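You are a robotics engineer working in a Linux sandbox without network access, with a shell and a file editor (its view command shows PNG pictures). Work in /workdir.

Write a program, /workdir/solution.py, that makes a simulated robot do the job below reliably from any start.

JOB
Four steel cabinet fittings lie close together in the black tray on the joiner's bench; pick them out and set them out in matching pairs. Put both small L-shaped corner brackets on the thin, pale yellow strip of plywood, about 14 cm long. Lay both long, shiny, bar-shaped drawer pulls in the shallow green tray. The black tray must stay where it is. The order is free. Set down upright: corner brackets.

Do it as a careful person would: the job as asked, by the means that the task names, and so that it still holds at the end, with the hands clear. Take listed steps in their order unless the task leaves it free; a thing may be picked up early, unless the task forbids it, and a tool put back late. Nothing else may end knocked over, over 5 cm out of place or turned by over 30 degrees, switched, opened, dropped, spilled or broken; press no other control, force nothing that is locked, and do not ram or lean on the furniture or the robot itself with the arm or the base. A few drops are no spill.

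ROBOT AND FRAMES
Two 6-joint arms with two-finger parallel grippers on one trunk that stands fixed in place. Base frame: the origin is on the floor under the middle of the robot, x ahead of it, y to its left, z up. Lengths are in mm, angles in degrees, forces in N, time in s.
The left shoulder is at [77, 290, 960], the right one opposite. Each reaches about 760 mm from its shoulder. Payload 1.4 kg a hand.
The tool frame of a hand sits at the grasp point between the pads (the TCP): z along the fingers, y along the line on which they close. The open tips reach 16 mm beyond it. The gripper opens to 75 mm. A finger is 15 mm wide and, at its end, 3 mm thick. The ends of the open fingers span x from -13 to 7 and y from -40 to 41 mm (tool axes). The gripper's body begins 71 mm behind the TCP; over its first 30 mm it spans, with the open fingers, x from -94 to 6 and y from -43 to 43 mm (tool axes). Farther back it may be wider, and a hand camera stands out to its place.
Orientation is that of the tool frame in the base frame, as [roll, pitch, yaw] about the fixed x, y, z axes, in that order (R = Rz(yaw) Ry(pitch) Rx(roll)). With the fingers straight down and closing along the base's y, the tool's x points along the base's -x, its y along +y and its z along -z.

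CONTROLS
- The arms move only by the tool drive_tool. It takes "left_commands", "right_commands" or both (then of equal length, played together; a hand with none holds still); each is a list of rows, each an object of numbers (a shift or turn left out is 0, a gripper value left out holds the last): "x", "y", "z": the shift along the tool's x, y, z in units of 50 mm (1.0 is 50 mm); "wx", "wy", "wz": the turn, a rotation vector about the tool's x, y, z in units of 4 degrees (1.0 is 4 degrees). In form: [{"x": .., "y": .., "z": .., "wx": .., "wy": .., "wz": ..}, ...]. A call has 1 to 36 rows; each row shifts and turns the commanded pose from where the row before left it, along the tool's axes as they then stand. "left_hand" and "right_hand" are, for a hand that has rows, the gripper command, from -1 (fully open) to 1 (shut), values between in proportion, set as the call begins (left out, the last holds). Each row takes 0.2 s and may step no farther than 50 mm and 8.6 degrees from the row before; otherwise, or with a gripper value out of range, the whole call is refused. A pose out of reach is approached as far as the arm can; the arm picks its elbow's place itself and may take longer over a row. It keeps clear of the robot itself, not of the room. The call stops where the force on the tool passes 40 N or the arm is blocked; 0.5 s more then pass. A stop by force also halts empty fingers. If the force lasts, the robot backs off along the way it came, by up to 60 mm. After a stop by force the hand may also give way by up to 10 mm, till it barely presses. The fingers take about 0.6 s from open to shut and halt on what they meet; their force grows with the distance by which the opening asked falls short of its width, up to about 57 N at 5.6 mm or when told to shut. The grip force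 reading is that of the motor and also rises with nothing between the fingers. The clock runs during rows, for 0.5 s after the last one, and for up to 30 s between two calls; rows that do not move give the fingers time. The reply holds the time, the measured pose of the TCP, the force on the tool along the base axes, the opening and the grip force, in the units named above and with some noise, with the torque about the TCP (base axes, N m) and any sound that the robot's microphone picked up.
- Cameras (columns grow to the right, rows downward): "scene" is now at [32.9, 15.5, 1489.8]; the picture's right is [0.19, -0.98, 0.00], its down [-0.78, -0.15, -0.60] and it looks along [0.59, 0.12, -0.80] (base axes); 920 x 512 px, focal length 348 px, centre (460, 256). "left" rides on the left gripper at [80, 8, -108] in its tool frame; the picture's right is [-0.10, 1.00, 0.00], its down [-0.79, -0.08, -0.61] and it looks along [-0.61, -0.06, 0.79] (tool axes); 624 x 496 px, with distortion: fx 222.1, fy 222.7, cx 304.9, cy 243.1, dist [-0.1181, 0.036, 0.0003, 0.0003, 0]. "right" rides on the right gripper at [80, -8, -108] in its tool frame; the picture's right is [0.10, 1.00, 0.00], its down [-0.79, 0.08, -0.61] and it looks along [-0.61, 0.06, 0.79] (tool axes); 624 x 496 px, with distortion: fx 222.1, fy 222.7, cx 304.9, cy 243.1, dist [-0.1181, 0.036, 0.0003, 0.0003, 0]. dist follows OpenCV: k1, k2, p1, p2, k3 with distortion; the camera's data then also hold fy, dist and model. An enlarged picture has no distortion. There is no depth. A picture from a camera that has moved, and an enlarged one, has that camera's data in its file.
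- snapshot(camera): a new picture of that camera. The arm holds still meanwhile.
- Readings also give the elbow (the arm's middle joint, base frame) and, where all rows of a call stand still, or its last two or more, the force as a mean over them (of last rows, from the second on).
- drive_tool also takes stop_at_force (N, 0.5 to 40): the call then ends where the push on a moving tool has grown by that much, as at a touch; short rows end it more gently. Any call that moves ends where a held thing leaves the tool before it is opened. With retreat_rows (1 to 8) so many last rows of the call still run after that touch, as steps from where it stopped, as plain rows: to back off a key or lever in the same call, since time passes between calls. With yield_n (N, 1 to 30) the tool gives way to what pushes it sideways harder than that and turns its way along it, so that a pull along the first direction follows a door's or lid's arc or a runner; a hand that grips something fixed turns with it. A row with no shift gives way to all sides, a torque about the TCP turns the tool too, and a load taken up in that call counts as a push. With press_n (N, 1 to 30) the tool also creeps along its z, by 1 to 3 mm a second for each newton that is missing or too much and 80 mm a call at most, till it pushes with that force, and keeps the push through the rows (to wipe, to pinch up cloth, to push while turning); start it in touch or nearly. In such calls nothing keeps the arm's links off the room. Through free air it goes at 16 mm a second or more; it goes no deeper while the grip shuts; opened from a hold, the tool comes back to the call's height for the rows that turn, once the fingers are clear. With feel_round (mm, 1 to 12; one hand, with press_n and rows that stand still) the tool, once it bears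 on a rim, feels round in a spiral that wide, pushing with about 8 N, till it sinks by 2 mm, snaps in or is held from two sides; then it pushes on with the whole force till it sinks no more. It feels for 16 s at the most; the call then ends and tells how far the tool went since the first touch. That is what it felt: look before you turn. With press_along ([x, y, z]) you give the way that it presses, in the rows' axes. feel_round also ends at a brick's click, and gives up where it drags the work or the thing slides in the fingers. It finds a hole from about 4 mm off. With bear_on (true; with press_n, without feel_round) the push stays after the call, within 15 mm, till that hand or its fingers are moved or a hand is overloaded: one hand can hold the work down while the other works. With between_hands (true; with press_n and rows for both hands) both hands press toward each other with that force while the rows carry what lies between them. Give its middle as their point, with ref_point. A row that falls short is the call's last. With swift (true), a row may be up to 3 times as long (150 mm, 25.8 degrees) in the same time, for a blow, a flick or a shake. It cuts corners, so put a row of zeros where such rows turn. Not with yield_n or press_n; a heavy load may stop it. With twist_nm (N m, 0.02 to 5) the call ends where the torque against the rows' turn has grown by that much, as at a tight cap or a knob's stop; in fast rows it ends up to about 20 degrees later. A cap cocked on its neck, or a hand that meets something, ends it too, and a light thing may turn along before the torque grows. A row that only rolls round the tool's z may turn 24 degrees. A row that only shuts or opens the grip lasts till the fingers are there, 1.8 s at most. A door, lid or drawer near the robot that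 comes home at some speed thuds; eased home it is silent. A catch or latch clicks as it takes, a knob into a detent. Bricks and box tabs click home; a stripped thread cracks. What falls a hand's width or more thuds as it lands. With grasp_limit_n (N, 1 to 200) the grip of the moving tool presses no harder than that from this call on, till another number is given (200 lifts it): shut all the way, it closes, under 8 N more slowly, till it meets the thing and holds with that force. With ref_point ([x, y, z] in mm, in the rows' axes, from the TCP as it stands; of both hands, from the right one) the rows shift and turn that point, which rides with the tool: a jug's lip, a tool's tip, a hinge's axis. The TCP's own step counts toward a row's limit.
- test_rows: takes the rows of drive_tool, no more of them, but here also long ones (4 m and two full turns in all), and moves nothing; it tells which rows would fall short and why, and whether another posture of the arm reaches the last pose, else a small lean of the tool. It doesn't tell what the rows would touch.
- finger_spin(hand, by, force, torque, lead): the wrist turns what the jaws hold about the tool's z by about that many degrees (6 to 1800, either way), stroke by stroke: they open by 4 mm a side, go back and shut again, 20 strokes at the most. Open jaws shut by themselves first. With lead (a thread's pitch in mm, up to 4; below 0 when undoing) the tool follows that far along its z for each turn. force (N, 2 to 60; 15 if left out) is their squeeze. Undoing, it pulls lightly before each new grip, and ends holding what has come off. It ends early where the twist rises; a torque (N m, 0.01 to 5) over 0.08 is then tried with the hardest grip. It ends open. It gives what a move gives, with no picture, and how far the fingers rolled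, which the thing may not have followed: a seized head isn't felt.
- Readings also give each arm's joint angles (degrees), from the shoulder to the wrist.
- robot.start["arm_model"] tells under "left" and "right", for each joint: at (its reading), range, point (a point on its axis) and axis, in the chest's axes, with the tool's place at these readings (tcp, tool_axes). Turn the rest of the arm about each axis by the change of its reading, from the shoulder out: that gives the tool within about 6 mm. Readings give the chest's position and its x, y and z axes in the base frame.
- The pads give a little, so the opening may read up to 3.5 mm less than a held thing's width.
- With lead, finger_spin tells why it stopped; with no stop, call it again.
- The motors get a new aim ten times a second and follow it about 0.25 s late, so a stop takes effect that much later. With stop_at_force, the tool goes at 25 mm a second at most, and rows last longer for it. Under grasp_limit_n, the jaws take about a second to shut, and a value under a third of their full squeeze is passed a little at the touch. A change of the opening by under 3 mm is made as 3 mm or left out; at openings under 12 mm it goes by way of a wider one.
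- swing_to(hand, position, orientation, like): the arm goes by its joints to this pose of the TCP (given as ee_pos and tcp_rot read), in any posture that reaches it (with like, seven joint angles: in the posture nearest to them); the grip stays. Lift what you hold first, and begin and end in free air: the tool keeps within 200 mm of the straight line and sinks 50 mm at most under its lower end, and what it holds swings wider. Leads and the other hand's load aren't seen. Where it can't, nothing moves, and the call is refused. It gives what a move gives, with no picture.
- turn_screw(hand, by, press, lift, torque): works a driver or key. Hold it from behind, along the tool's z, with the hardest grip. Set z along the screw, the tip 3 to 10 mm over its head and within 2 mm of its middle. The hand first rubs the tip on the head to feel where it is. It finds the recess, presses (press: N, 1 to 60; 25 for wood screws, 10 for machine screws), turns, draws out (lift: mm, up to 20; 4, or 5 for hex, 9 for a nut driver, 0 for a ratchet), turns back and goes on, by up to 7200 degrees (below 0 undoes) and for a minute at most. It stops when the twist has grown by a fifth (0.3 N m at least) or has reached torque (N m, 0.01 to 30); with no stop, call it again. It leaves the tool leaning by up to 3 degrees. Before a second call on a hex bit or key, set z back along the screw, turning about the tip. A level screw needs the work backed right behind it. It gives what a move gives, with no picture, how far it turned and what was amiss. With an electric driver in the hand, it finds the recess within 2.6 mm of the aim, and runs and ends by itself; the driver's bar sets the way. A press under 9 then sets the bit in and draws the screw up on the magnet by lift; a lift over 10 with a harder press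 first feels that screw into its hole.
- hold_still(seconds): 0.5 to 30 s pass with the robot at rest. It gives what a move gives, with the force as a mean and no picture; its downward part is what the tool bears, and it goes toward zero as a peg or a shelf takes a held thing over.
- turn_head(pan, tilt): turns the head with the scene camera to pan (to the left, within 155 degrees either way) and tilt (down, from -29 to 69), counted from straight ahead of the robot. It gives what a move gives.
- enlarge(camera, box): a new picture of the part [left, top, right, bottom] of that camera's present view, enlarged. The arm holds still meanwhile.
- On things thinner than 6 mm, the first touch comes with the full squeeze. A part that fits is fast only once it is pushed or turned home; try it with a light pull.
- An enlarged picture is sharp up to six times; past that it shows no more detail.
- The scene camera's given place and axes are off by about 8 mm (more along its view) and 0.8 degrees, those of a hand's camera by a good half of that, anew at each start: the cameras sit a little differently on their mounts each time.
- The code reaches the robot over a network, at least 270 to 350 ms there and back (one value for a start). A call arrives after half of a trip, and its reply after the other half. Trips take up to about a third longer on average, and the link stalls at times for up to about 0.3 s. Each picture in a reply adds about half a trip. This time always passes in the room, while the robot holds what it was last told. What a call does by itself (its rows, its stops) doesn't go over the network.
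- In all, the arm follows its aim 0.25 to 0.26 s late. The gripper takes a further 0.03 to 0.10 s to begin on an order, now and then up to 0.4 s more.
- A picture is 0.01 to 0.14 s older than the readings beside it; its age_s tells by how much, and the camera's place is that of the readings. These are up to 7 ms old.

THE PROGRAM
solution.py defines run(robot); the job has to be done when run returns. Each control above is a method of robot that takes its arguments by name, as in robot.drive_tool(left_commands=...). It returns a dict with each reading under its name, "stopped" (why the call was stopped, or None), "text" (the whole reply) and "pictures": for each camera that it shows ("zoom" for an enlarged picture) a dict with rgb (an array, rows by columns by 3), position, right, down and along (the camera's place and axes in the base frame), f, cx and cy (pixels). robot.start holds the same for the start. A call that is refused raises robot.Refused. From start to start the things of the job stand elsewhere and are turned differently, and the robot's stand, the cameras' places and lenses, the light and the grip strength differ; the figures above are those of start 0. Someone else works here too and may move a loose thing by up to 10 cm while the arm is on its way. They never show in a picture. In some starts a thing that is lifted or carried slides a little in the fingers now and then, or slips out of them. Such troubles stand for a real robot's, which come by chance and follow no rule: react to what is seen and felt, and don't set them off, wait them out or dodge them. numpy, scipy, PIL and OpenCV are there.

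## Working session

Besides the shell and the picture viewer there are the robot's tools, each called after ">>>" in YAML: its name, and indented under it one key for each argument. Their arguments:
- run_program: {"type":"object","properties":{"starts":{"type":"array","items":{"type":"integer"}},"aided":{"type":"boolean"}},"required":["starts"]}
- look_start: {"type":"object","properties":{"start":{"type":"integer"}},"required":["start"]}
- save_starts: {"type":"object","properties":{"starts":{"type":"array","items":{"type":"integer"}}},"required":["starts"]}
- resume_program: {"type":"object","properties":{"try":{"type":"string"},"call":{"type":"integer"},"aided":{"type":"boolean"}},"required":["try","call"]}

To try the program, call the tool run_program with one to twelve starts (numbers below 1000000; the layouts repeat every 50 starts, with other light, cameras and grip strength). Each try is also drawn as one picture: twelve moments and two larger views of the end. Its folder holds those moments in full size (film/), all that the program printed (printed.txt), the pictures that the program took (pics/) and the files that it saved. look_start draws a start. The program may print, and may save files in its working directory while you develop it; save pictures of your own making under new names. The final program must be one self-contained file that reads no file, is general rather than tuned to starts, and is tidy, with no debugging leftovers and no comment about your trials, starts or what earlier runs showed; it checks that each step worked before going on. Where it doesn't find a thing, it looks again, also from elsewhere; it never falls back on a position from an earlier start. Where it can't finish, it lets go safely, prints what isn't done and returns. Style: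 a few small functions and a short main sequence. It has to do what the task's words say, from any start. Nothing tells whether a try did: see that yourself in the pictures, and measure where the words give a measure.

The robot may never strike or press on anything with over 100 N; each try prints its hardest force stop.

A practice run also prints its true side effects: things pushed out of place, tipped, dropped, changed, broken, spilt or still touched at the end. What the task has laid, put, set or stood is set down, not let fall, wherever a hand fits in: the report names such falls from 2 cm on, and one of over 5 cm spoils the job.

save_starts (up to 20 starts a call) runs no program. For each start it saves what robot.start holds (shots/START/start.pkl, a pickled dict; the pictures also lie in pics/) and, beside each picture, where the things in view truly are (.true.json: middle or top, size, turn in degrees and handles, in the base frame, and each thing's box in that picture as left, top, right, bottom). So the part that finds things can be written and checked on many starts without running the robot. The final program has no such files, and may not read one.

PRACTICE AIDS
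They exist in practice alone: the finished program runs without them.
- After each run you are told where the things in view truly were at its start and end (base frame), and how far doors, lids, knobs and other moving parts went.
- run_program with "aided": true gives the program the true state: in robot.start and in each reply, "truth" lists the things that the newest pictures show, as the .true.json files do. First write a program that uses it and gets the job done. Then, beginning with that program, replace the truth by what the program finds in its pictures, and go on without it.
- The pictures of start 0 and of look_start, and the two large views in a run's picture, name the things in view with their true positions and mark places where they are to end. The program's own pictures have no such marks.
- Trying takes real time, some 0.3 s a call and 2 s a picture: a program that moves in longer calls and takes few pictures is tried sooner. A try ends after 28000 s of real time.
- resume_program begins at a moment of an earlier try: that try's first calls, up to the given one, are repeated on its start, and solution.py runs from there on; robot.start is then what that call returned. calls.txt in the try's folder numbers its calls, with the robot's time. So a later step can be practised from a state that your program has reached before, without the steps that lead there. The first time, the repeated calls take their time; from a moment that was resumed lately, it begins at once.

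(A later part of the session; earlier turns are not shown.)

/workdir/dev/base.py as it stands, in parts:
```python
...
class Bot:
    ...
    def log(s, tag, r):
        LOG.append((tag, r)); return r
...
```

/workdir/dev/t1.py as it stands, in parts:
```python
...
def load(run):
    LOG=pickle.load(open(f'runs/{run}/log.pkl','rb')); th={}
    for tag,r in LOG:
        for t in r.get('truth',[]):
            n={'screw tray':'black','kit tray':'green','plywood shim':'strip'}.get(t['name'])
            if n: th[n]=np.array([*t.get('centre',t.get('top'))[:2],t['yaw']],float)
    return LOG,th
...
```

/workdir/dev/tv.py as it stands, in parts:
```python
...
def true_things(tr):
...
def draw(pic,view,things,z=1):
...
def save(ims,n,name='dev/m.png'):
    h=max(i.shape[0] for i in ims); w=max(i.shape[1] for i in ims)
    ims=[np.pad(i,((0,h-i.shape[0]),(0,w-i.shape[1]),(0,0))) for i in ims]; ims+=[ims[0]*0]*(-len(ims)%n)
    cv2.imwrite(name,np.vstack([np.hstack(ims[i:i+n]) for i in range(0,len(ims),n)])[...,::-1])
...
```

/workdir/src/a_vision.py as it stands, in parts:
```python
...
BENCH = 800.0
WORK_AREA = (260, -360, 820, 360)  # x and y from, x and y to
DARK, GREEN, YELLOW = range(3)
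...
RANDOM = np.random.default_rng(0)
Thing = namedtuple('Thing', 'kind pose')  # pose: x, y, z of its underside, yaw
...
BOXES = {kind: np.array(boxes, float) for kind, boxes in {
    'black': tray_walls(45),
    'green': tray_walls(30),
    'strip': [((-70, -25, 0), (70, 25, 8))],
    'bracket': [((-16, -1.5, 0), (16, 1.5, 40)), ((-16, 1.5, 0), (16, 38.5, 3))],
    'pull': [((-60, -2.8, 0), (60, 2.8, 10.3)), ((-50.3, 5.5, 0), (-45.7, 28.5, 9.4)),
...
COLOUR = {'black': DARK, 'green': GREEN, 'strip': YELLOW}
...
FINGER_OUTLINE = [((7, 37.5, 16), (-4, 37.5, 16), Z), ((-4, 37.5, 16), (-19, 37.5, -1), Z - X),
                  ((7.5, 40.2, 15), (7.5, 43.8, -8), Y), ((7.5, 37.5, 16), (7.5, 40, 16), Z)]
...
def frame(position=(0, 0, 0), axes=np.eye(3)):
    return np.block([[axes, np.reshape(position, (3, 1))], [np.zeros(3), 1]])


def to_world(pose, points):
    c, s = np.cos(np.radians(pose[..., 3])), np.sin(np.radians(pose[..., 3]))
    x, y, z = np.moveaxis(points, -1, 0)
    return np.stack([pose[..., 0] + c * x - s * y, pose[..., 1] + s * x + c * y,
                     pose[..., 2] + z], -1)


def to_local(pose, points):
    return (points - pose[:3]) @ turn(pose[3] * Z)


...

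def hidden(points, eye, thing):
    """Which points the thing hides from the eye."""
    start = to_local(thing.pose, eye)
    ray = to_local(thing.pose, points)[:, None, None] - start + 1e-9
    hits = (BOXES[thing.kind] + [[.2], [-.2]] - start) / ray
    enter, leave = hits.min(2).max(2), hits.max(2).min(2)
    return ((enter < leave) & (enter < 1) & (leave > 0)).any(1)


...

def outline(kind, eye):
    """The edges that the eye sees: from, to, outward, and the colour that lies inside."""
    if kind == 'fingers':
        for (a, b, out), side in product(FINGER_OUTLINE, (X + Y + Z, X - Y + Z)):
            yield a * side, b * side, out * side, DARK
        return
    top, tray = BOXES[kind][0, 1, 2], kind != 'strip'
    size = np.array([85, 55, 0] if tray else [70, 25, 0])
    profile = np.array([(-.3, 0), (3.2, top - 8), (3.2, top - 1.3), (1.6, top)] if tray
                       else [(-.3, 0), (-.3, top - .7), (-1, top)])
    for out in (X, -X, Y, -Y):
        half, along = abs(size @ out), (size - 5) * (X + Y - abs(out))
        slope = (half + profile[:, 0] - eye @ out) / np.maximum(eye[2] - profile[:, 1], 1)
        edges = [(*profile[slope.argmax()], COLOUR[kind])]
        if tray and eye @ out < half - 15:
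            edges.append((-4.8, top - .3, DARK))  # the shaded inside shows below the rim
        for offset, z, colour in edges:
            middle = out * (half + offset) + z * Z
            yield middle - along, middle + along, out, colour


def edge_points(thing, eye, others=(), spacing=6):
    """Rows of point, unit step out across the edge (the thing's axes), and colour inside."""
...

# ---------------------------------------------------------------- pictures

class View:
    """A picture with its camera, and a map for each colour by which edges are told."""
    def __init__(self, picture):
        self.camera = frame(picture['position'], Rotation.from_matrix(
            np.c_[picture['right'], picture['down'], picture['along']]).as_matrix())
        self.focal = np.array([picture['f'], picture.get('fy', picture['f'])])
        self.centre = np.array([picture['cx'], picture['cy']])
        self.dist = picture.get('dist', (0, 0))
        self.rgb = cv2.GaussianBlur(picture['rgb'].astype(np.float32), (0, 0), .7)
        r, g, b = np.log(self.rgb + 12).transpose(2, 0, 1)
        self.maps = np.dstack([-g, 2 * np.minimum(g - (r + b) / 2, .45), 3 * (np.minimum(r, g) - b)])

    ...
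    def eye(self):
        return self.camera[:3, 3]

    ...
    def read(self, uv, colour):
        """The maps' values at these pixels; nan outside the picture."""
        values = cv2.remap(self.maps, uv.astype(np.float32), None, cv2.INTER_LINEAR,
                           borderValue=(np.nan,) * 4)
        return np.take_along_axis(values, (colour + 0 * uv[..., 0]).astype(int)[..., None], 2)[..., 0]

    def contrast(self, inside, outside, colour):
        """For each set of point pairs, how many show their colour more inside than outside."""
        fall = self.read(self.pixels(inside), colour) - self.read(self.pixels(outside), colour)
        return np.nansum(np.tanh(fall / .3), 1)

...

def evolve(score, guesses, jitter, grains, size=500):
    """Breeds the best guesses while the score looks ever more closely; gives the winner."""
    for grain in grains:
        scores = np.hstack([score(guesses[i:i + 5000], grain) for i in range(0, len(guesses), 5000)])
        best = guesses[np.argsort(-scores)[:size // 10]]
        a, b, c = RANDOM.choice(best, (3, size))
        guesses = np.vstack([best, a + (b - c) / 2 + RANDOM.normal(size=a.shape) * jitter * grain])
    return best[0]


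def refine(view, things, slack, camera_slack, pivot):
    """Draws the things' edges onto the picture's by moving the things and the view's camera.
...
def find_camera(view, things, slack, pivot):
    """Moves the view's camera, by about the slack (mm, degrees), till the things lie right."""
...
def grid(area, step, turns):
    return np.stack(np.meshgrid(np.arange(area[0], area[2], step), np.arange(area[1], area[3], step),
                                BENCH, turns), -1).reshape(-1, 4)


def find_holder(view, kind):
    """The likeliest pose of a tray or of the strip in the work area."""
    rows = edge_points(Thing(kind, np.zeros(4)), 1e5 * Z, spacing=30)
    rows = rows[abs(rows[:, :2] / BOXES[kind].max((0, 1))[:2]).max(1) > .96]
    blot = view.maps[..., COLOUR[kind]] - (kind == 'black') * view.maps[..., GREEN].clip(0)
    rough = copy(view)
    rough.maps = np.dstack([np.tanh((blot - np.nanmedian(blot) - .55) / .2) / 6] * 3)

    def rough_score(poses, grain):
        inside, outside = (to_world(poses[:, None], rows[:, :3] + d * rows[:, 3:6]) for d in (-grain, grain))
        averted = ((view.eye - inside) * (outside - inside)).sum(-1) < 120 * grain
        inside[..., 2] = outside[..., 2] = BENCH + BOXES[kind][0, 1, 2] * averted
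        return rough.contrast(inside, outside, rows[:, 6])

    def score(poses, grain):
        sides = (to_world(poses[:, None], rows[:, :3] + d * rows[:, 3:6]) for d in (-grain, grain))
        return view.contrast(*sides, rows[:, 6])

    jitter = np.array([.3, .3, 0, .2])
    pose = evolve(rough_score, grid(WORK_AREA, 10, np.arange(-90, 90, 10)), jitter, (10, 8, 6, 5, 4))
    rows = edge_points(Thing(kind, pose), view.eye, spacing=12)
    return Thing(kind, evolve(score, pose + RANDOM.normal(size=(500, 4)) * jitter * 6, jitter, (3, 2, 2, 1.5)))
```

View /workdir/dev/m.png

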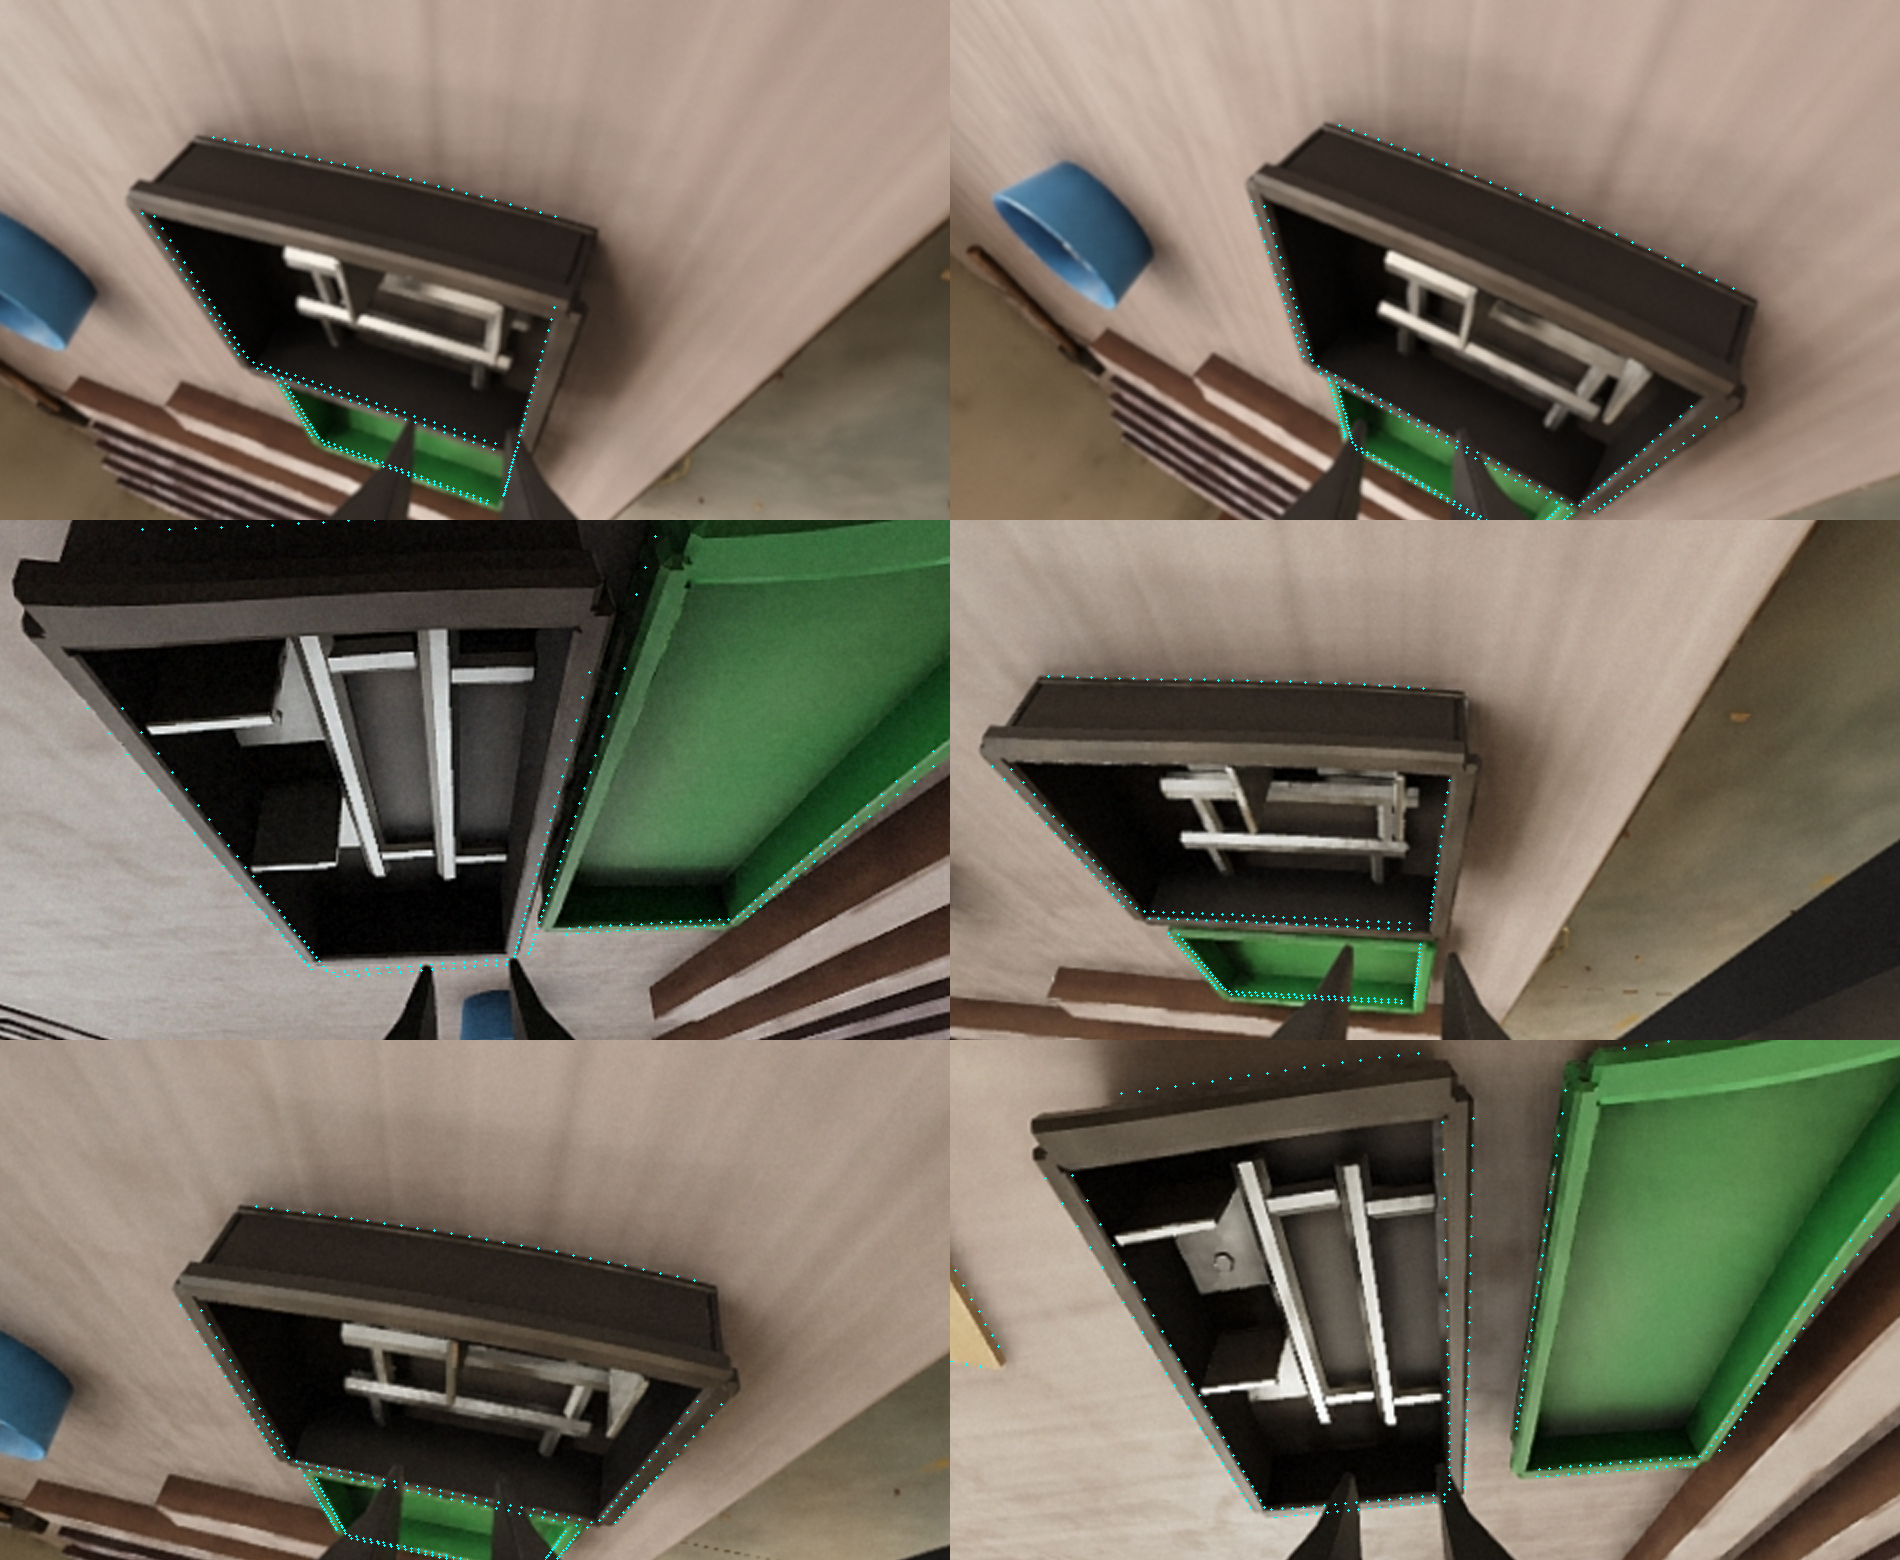

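```bash
cd /workdir && cat > /tmp/a.py <<'E'
import sys; sys.path[:0]=['dev']
from tv import *
ims=[]
for s in [26,0]:
    L=pickle.load(open(f'runs/007_start{s}/log.pkl','rb'))
    near,wide=[r['pictures']['zoom'] for t,r in L if t=='zoom scene']
    v=View(wide); blot=v.maps[...,0]-v.maps[...,1].clip(0); b=np.clip((blot-np.median(blot))/2*255,0,255).astype('uint8')
    ims+=[wide['rgb'],np.dstack([b]*3)]
save(ims,2)
E
python3 /tmp/a.py
```

```text
(no output)
```

View /workdir/dev/m.png

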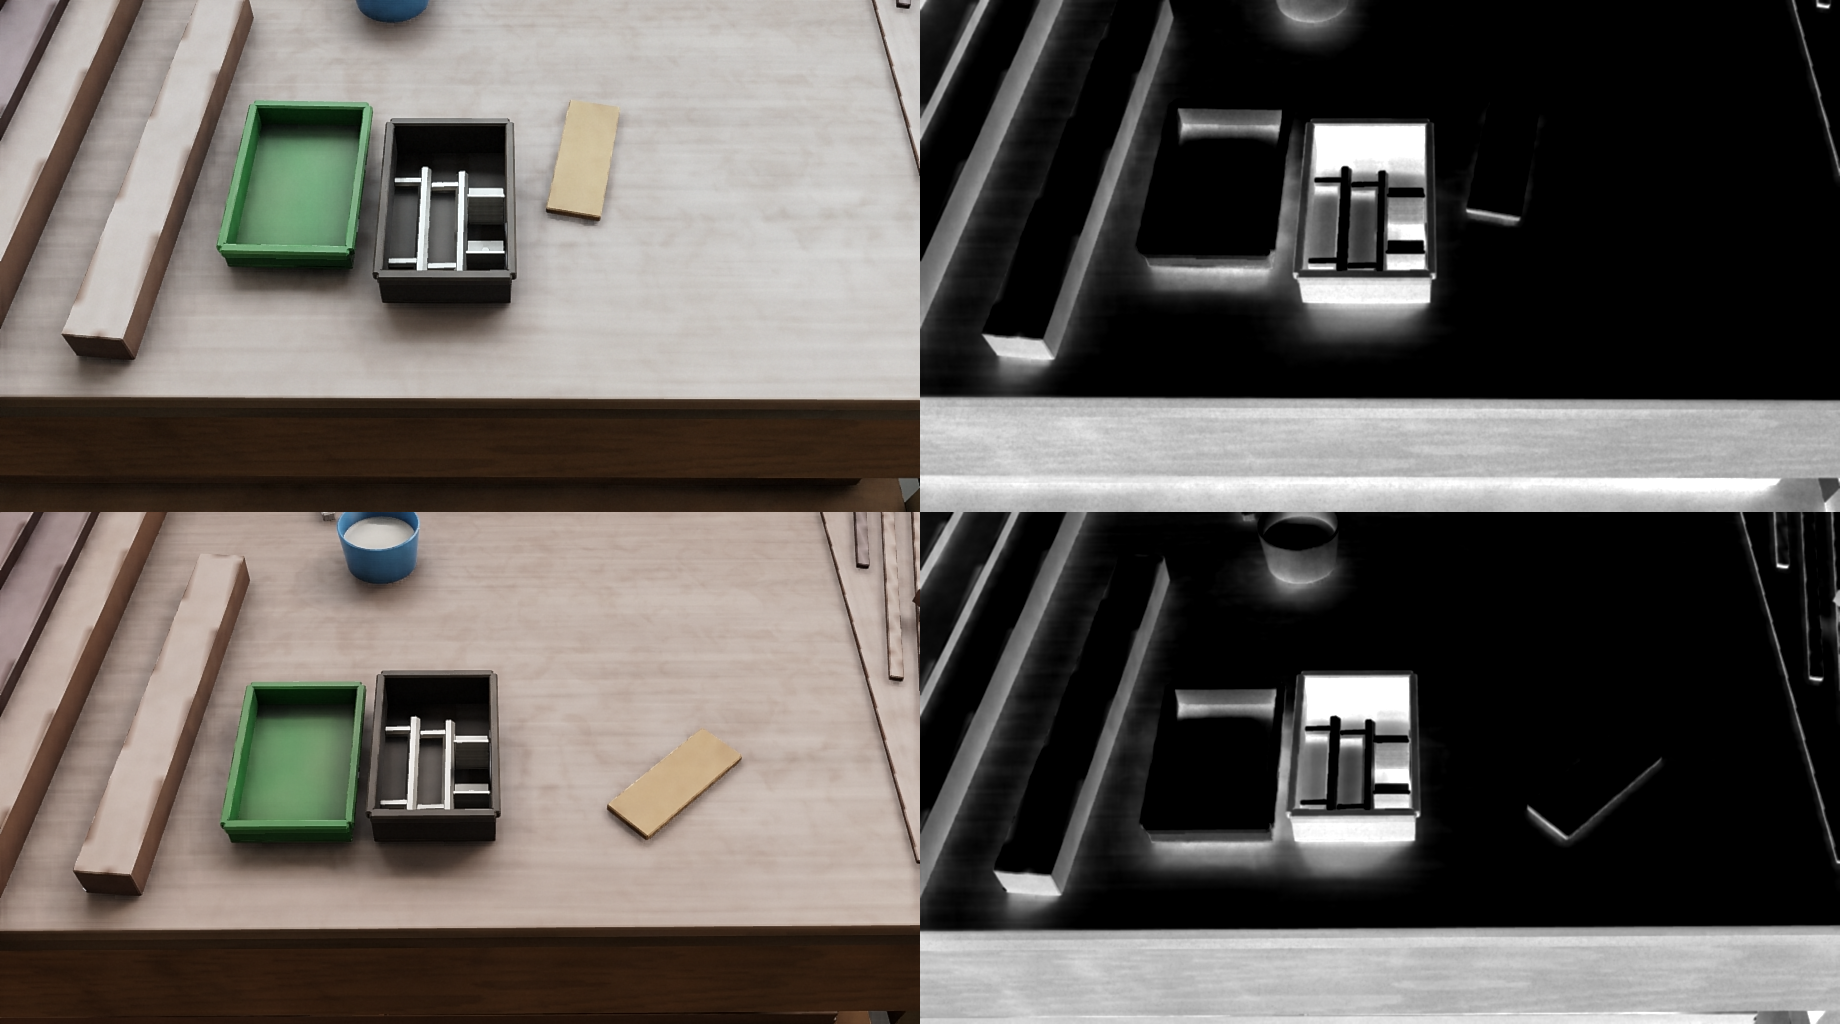

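```bash
cd /workdir && python3 - <<'E'
s=open('src/a_vision.py').read()
s=s[:s.index('def find_holder')]+'''def peaks(score, poses, grain, count):
    """The best few of the poses, each well apart from those before it."""
    scores = in_batches(score, poses, grain)
    for _ in range(count):
        best = poses[scores.argmax()]
        yield best
        scores[(np.hypot(*(poses - best)[:, :2].T) < 4 * grain)
               & (np.cos(np.radians(poses[:, 3] - best[3])) > .8)] = -np.inf


def find_holder(view, kind):
    """The likeliest pose of a tray or of the strip in the work area."""
    rows = edge_points(Thing(kind, np.zeros(4)), 1e5 * Z, spacing=30)
    rows = rows[abs(rows[:, :2] / BOXES[kind].max((0, 1))[:2]).max(1) > .96]
    excess = view.maps - np.percentile(view.maps, 30, (0, 1))
    blot = excess[..., COLOUR[kind]] - (kind == 'black') * excess[..., 1:].max(2).clip(0)
    rough = copy(view)
    rough.maps = np.dstack([np.tanh((blot - .5) / .3) / 6] * 3).astype(np.float32)

    def rough_score(poses, grain):
        inside, outside = (to_world(poses[:, None], rows[:, :3] + d * rows[:, 3:6]) for d in (-grain, grain))
        averted = ((view.eye - inside) * (outside - inside)).sum(-1) < 120 * grain
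        inside[..., 2] = outside[..., 2] = BENCH + BOXES[kind][0, 1, 2] * averted
        return rough.contrast(inside, outside, rows[:, 6])

    def polished(pose):
        edges = edge_points(Thing(kind, pose), view.eye, spacing=12)

        def score(poses, grain):
            sides = (to_world(poses[:, None], edges[:, :3] + d * edges[:, 3:6]) for d in (-grain, grain))
            return view.contrast(*sides, edges[:, 6])

        pose = evolve(score, pose + RANDOM.normal(size=(2500, 4)) * [9, 9, 0, 5],
                      np.array([.3, .3, 0, .2]), (3.5, 3, 2.5, 2, 1.5))
        return score(pose[None], 1.5)[0], Thing(kind, pose)

    guesses = peaks(rough_score, grid(WORK_AREA, 10, np.arange(-90, 90, 10)), 10, 4)
    return max(map(polished, guesses), key=lambda found: found[0])[1]
'''
s=s.replace('''def evolve(''','''def in_batches(score, guesses, grain):
    return np.hstack([score(guesses[i:i + 5000], grain) for i in range(0, len(guesses), 5000)])


def evolve(''').replace('''        scores = np.hstack([score(guesses[i:i + 5000], grain) for i in range(0, len(guesses), 5000)])
        best = guesses[np.argsort(-scores)[:size // 10]]''','''        best = guesses[np.argsort(-in_batches(score, guesses, grain))[:size // 10]]''')
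s=s.replace('''        if tray and eye @ out < half - 15:
            edges.append((-4.8, top - .3, DARK))  # the shaded inside shows below the rim
''','''        if tray and eye @ out < half - 15:
            edges.append((-4.8, top - .3, DARK))  # the shaded inside shows below the rim
        elif kind == 'black':
            edges.append((-3.6, top, DARK))
''')
open('src/a_vision.py','w').write(s)
E
python3 dev/t3.py | cut -c1-130 | awk 'NR<=30 || /^[0-9]/'
```

```text
0 [75 95 92] [-11.7   2.4  -1.3] [3.4 3.7 0.7] [2.1 1.9 0.8] [   7.3    4.2 -179.3] 1.7s
   r [ -0.9  13.6 -23.9] [ 2.8 -5.2  3. ] [64 74  0] rep 0.3 0.3s
   r [  4.1  15.6 -18.7] [ 4.2 -5.3  0.9] [51 71  0] rep 1.5 0.3s
   r [-25.4  -9.9  12.4] [-2.6 -8.3  4.3] [35 57  0] rep 0.3 0.4s
   r [ -2.8  13.  -15.2] [ 6.2 -5.5  1.3] [64  8  0] rep 3.9 0.4s
   r [ -1.   -0.4 -15.4] [-2.7 -4.2  3.7] [68 88 91] rep 0.0 0.4s
   r [ -1.9  -1.  -15.9] [-2.6 -4.2  3.8] [70 79 91] rep 0.0 0.3s
   l [ 8.4 -4.3  0.7] [-2.   1.6 -4.8] [67 66 74] rep 11.3 0.5s
   l [ 8.  -1.4  0.8] [-1.2  1.  -5.3] [53 65 54] rep 0.0 0.4s
   l [ 9.5 -1.3  1.7] [-0.3  1.7 -5.2] [66 79  0] rep 0.2 0.4s
1 [64 84 92] [  0.2   7.1 -26.1] [13.2  6.5  0.4] [11.7  5.3  0.8] [ 19.    6.1 180.5] 1.7s
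   r [-1.9 -1.8 -5.8] [-0.7 -1.4 -0.9] [73 77  0] rep 0.9 0.4s
   r [ 4.3 -3.6  3.4] [ 0.6 -2.5 -4. ] [57 79  0] rep 0.1 0.4s
   r [-6.3 -3.5  4.3] [-0.  -0.2 -1.3] [73 28  0] rep 0.1 0.3s
   r [-0.8  7.6  4.7] [ 6.5 -6.7  1.4] [81  0  0] rep 11.3 0.4s
   r [-3.4 -6.6  5.1] [-0.4 -0.4 -1.3] [71 83 93] rep 0.0 0.4s
   r [-4.5 -7.2  4.7] [-0.3 -0.3 -1.1] [73 75 97] rep 0.0 0.4s
   l [21.4  0.8 -1.7] [-2.4 -1.  -4.4] [74 72 65] rep 0.2 0.5s
   l [ 7.7 -7.7 -9.3] [-1.2 -2.5 -5.3] [57 65 58] rep 0.0 0.4s
   l [ 8.4  1.1 -7.1] [ 0.6 -2.7 -5.1] [61 79  0] rep 0.0 0.4s
4 [85 79 78] [-0.5 -0.3 -5.6] [ 5.1 -2.3  0.1] [ 5.  -3.1 -0. ] [   5.9   -2.  -180. ] 1.4s
   r [  1.   16.4 -11.7] [ 0.1 -3.5  2.1] [69 67  0] rep 0.2 0.3s
   r [ 3.  18.7 -6.8] [ 1.3 -3.3  0.8] [63 78  0] rep 2.8 0.4s
   r [-28.2  16.1   2.8] [ 1.1 -2.3  2.1] [44 53  0] rep 0.5 0.4s
   r [-2.4 15.8 -1.6] [ 2.6 -2.5  0.8] [62 31  0] rep 0.2 0.4s
   r [ 0.4  9.4 -5.1] [-1.4 -2.7  2.4] [82 87 97] rep 0.0 0.4s
   r [-0.1  8.8 -6.3] [-1.5 -2.4  2.4] [86 83 94] rep 0.1 0.3s
   l [-0.3  8.3  4.5] [-2.2  3.  -0.7] [83 62 82] rep 0.1 0.4s
   l [-0.8 11.6  4.4] [-1.2  2.2 -0.5] [81 67 91] rep 0.1 0.4s
   l [0.3 8.7 5. ] [ 0.4  2.4 -1.1] [70 85  0] rep 0.2 0.5s
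17 [67 92 90] [-10.7   0.2  -4.4] [-5.5 -4.1  0.3] [-5.8  3.2  0.4] [-3.8  3.3  0.7] 1.7s
26 [53 56 66] [10.7 -1.2 22.4] [27.4 -7.1 -0.1] [  28.8   -0.9 -180.6] [-275.1 -141.   -78.5] 1.6s
39 [82 92 84] [ 1.2  3.  -1.5] [-3.1 12.2 -0.5] [-1.3 11.7  0.1] [ -2.8  13.5 179.6] 1.7s
47 [68 84 84] [ -9.6   0.5 -17.6] [ 2.6 -2.4  0.9] [  0.8  -3.1 181.1] [ 6.6 -3.7  0.4] 1.5s
```

```bash
cd /workdir && python3 - <<'E'
s=open('src/a_vision.py').read()
a=s.index('def outline'); b=s.index('# ---------------------------------------------------------------- pictures')
s=s[:a]+'''OPT = dict(lip=1, near=1, tops=1, drop=1)


def outline(kind, eye):
    """The edges that the eye sees: from, to, a colour, and the way in which that colour fades."""
    if kind == 'fingers':
        for (a, b, out), side in product(FINGER_OUTLINE, (X + Y + Z, X - Y + Z)):
            yield a * side, b * side, DARK, out * side
    elif kind in COLOUR:
        for out in (X, -X, Y, -Y):
            size = np.array([70, 25, 0] if kind == 'strip' else [85, 55, 0])
            half, along = abs(size @ out), (size - 5) * (X + Y - abs(out))
            for offset, z, colour, sign in side_edges(kind, eye @ out - half, eye[2]):
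                middle = out * (half + offset) + z * Z
                yield middle - along, middle + along, colour, sign * out
    elif OPT['tops']:
        for (low, high), side in product(BOXES[kind][:3 if kind == 'pull' else 1], (-1, 1)):
            middle, half = (low + high) / 2, (high - low) / 2
            along, out = (X, Y) if half[0] > half[1] else (Y, X)
            middle = middle + half * (Z + side * out)
            yield middle - half * along, middle + half * along, DARK, -side * out


def side_edges(kind, ahead, height):
    """Edges along one side of a holder, as offset, height, colour and sign, for an eye so placed."""
    top = BOXES[kind][0, 1, 2]
    profile = np.array([(-.3, 0), (-.3, top - .7), (-1, top)] if kind == 'strip' else
                       [(-.3, 0), (3.2, top - 8), (3.2, top - 1.3), (1.6, top)])
    slope = (profile[:, 0] - ahead) / np.maximum(height - profile[:, 1], 1)
    yield *profile[slope.argmax()], COLOUR[kind], 1
    if kind != 'strip' and ahead < -15:
        yield -4.8, top - .3, DARK, 1
    if kind == 'black' and ahead > -15 and OPT['near']:
        yield -3.6, top, DARK, 1
    if kind != 'strip' and ahead > 25 and OPT['lip']:
        yield 3.2, top - 8, DARK, -1
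        yield 3.2, top - 1.3, DARK, -1


def edge_points(thing, eye, others=(), spacing=6):
    """Rows of point, unit step across the edge (both in the thing's axes), and colour."""
    rows, near = [], to_local(thing.pose, eye)
    for a, b, colour, out in outline(thing.kind, near):
        n = int(np.linalg.norm(b - a) / (1.5 if thing.kind == 'fingers' else spacing)) + 1
        across = np.cross(b - a, a - near)
        across *= np.sign(across @ out) / np.linalg.norm(across)
        rows += [[*(a + (b - a) * (i + .5) / n), *across, colour] for i in range(n)]
    rows = np.reshape(rows, (-1, 7))
    for other in others:
        if other is not thing:
            points = to_world(thing.pose, rows[:, :3])
            if thing.kind in COLOUR and other.kind not in COLOUR and OPT['drop']:
                points = 2 * points - eye
                rows = rows[~hidden(points, eye, other, 2) | hidden(points, eye, thing, -2)]
            else:
                rows = rows[~hidden(points, eye, other)]
    return rows


'''+s[b:]
s=s.replace('def hidden(points, eye, thing):','def hidden(points, eye, thing, margin=-.2):').replace('+ [[.2], [-.2]] - start','+ [[-margin], [margin]] - start')
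s=s.replace('''        self.maps = np.dstack([-g, 2 * np.minimum(g - (r + b) / 2, .45), 3 * (np.minimum(r, g) - b)])''','''        yellow = (self.rgb[..., :2].min(2) - self.rgb[..., 2]) / np.percentile(self.rgb[..., 1], 80)
        self.maps = np.dstack([-g, 2 * np.minimum(g - (r + b) / 2, .45), 4 * yellow]).astype(np.float32)''')
open('src/a_vision.py','w').write(s)
E
cat > dev/t4.py <<'E'
from tv import *
import a_vision as A
np.set_printoptions(precision=1)
D=[]
for s in [0,1,4,17,26,39,47]:
    L=pickle.load(open(f'runs/007_start{s}/log.pkl','rb'))
    T={t.kind:t for t in true_things([x for t,r in L for x in r.get('truth',[])])}; b=T['black'].pose
    th=[T[k] for k in COLOUR]+[Thing(k,b+d) for k,d in (('bracket',[-62.5,-33,4,-90]),('bracket',[-2.5,-33,4,-90]),('pull',[-10,-11.5,4,0]),('pull',[-5,22.5,4,0]))]
    for tag,r in L:
        if tag=='go': last=r
        if tag in('snap right','snap left'):
            h=tag[5:]; D.append((s,h,r['pictures'][h],frame(last[h+'_ee_pos'],Rotation.from_euler('xyz',last[h+'_tcp_rot'],degrees=True).as_matrix()),th))
def one(d):
    s,h,P,tool,th=d
    v=View(P); c0=v.camera
    cv2.fillConvexPoly(v.maps,np.array([(255,198),(355,198),(624,496),(0,496)]),(np.nan,)*3)
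    find_camera(v,th,(11,2.7),tool[:3,3]); find_camera(v,th,(5,1.5),tool[:3,3]); t2,sh=refine(v,th,(.7,.3),(4,1.5),tool[:3,3])
    return np.linalg.inv(tool)@v.camera@np.linalg.inv(c0)@tool,sh,v,t2
if __name__=='__main__':
    for k in sys.argv[1:]: A.OPT[k]=0
    res=[[one(d)[:2] for _ in range(2)] for d in D]
    F=np.array([[r[0][:3,3] for r in rr] for rr in res]).reshape(7,9,2,3)
    print(sys.argv[1:],'rep>2:',(abs(F[:,:,0]-F[:,:,1]).max(-1)>2).sum(0))
    for a in (0,2,4,6):
        e=abs(F[:,a]-F[:,a+1]).reshape(-1,3); print(' pair',a,'median',np.median(e,0),'max',e.max(0))
    if not sys.argv[1:]:
        for i in range(7): print(D[9*i][0],*F[i,:,0].round().astype(int))
E
(python3 dev/t4.py; python3 dev/t4.py lip) > /tmp/o1 2>&1 & (python3 dev/t4.py near; python3 dev/t4.py tops drop) > /tmp/o2 2>&1; wait; cat /tmp/o1 /tmp/o2
```

```text
[] rep>2: [1 1 0 1 0 0 0 0 0]
 pair 0 median [1.1 0.8 2. ] max [ 2.8 10.9 10.2]
 pair 2 median [1.  1.5 6.3] max [ 2.9  6.3 13. ]
 pair 4 median [0.5 0.8 0.9] max [1.5 0.9 1.4]
 pair 6 median [0.5 0.3 0.3] max [13.1  5.4  6.4]
0 [ -6   5 -18] [ -3   5 -18] [ -8   2 -17] [ -5   2 -26] [ -1   0 -17] [ -2   0 -17] [9 0 2] [9 1 2] [10 -1  1]
1 [-5 -7  1] [-6 -8  0] [-8 -8 -3] [-6 -6  0] [-3 -6  3] [-4 -7  3] [22  3 -2] [ 8 -3 -8] [ 8  0 -8]
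4 [ -2  15 -15] [ -1  14 -12] [ -5   9 -12] [-6 11 -4] [ 0 10 -7] [ 0 10 -7] [ 0 10  5] [ 0 12  4] [0 9 5]
17 [  7   5 -14] [ 7 16 -7] [  6   4 -12] [5 6 1] [ 5 -2  0] [ 5 -2 -1] [10  7 -4] [ 9  7 -4] [10  6 -4]
26 [-5 -2 -1] [-4 -1  2] [-6 -2 -3] [-5 -1 -2] [-5  0  4] [-4  0  5] [ 1  0 -5] [ 0  0 -5] [ 1  1 -5]
39 [  4  -5 -14] [  5  -7 -13] [  2  -5 -11] [  2  -6 -11] [  6  -6 -14] [  5  -6 -15] [-4 -1  2] [-4  0  1] [-3  1  1]
47 [-10   0  -2] [-9  2 -1] [-13  -4  -6] [-12   2   1] [-6  4 -8] [-7  3 -6] [7 5 7] [6 4 6] [8 3 7]
['lip'] rep>2: [1 0 0 1 0 1 0 0 0]
 pair 0 median [1.8 1.  2. ] max [ 4.1  8.1 13. ]
 pair 2 median [1.  2.6 7.8] max [ 3.1  6.  12.5]
 pair 4 median [1.  0.3 0.9] max [4.9 8.6 2.6]
 pair 6 median [0.6 0.5 0.6] max [13.3  5.4  6.5]
['near'] rep>2: [2 1 0 0 1 0 0 0 0]
 pair 0 median [0.9 1.2 2.8] max [ 2.3 11.2 12.6]
 pair 2 median [1.1 1.5 6.3] max [ 2.9  6.1 12.9]
 pair 4 median [0.6 0.6 0.8] max [2.1 1.7 2.1]
 pair 6 median [0.5 0.2 0.3] max [13.   5.4  6.4]
['tops', 'drop'] rep>2: [2 1 2 0 0 0 0 1 0]
 pair 0 median [1.2 1.6 1.6] max [2.6 8.2 7.5]
 pair 2 median [0.8 0.7 6.7] max [ 3.1  5.8 10.3]
 pair 4 median [0.9 0.8 0.6] max [1.3 1.1 1.3]
 pair 6 median [0.6 0.6 0.7] max [13.   2.9  7.2]
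```

```bash
cd /workdir && cat > /tmp/a.py <<'E'
import sys; sys.path[:0]=['dev']
from t4 import *
ims=[]
for i in (9+6,9+7,27+2,27+3,27,27+1):
    F,sh,v,t2=one(D[i]); print(F[:3,3],rv(F),(sh*100).astype(int)); im=draw(D[i][2],v,t2,3)
    ims.append(im[0:660,500:1450] if i<20 else im[170:830,300:1250])
save(ims,2)
E
python3 /tmp/a.py
```

```text
[21.4  2.6 -1.5] [-1.8 -1.1 -4.4] [69 70 66 38 24 73 68]
[ 8.4 -2.8 -7.9] [-0.6 -2.8 -5.1] [68 71 64 43 18 72 69]
[  5.7   3.8 -12.1] [-1.7  0.4  2.4] [67  2  0  9 45 54 52]
[4.6 5.7 0.8] [-0.3  2.8  2.2] [75  0  0 17  4 54  0]
[  7.3   4.4 -14.5] [-2.1  1.   2.5] [67 77  0 31 43 41 49]
[ 7.9 15.5 -8.4] [0.3 1.7 3.1] [81 68  0  3 27 54 34]
```

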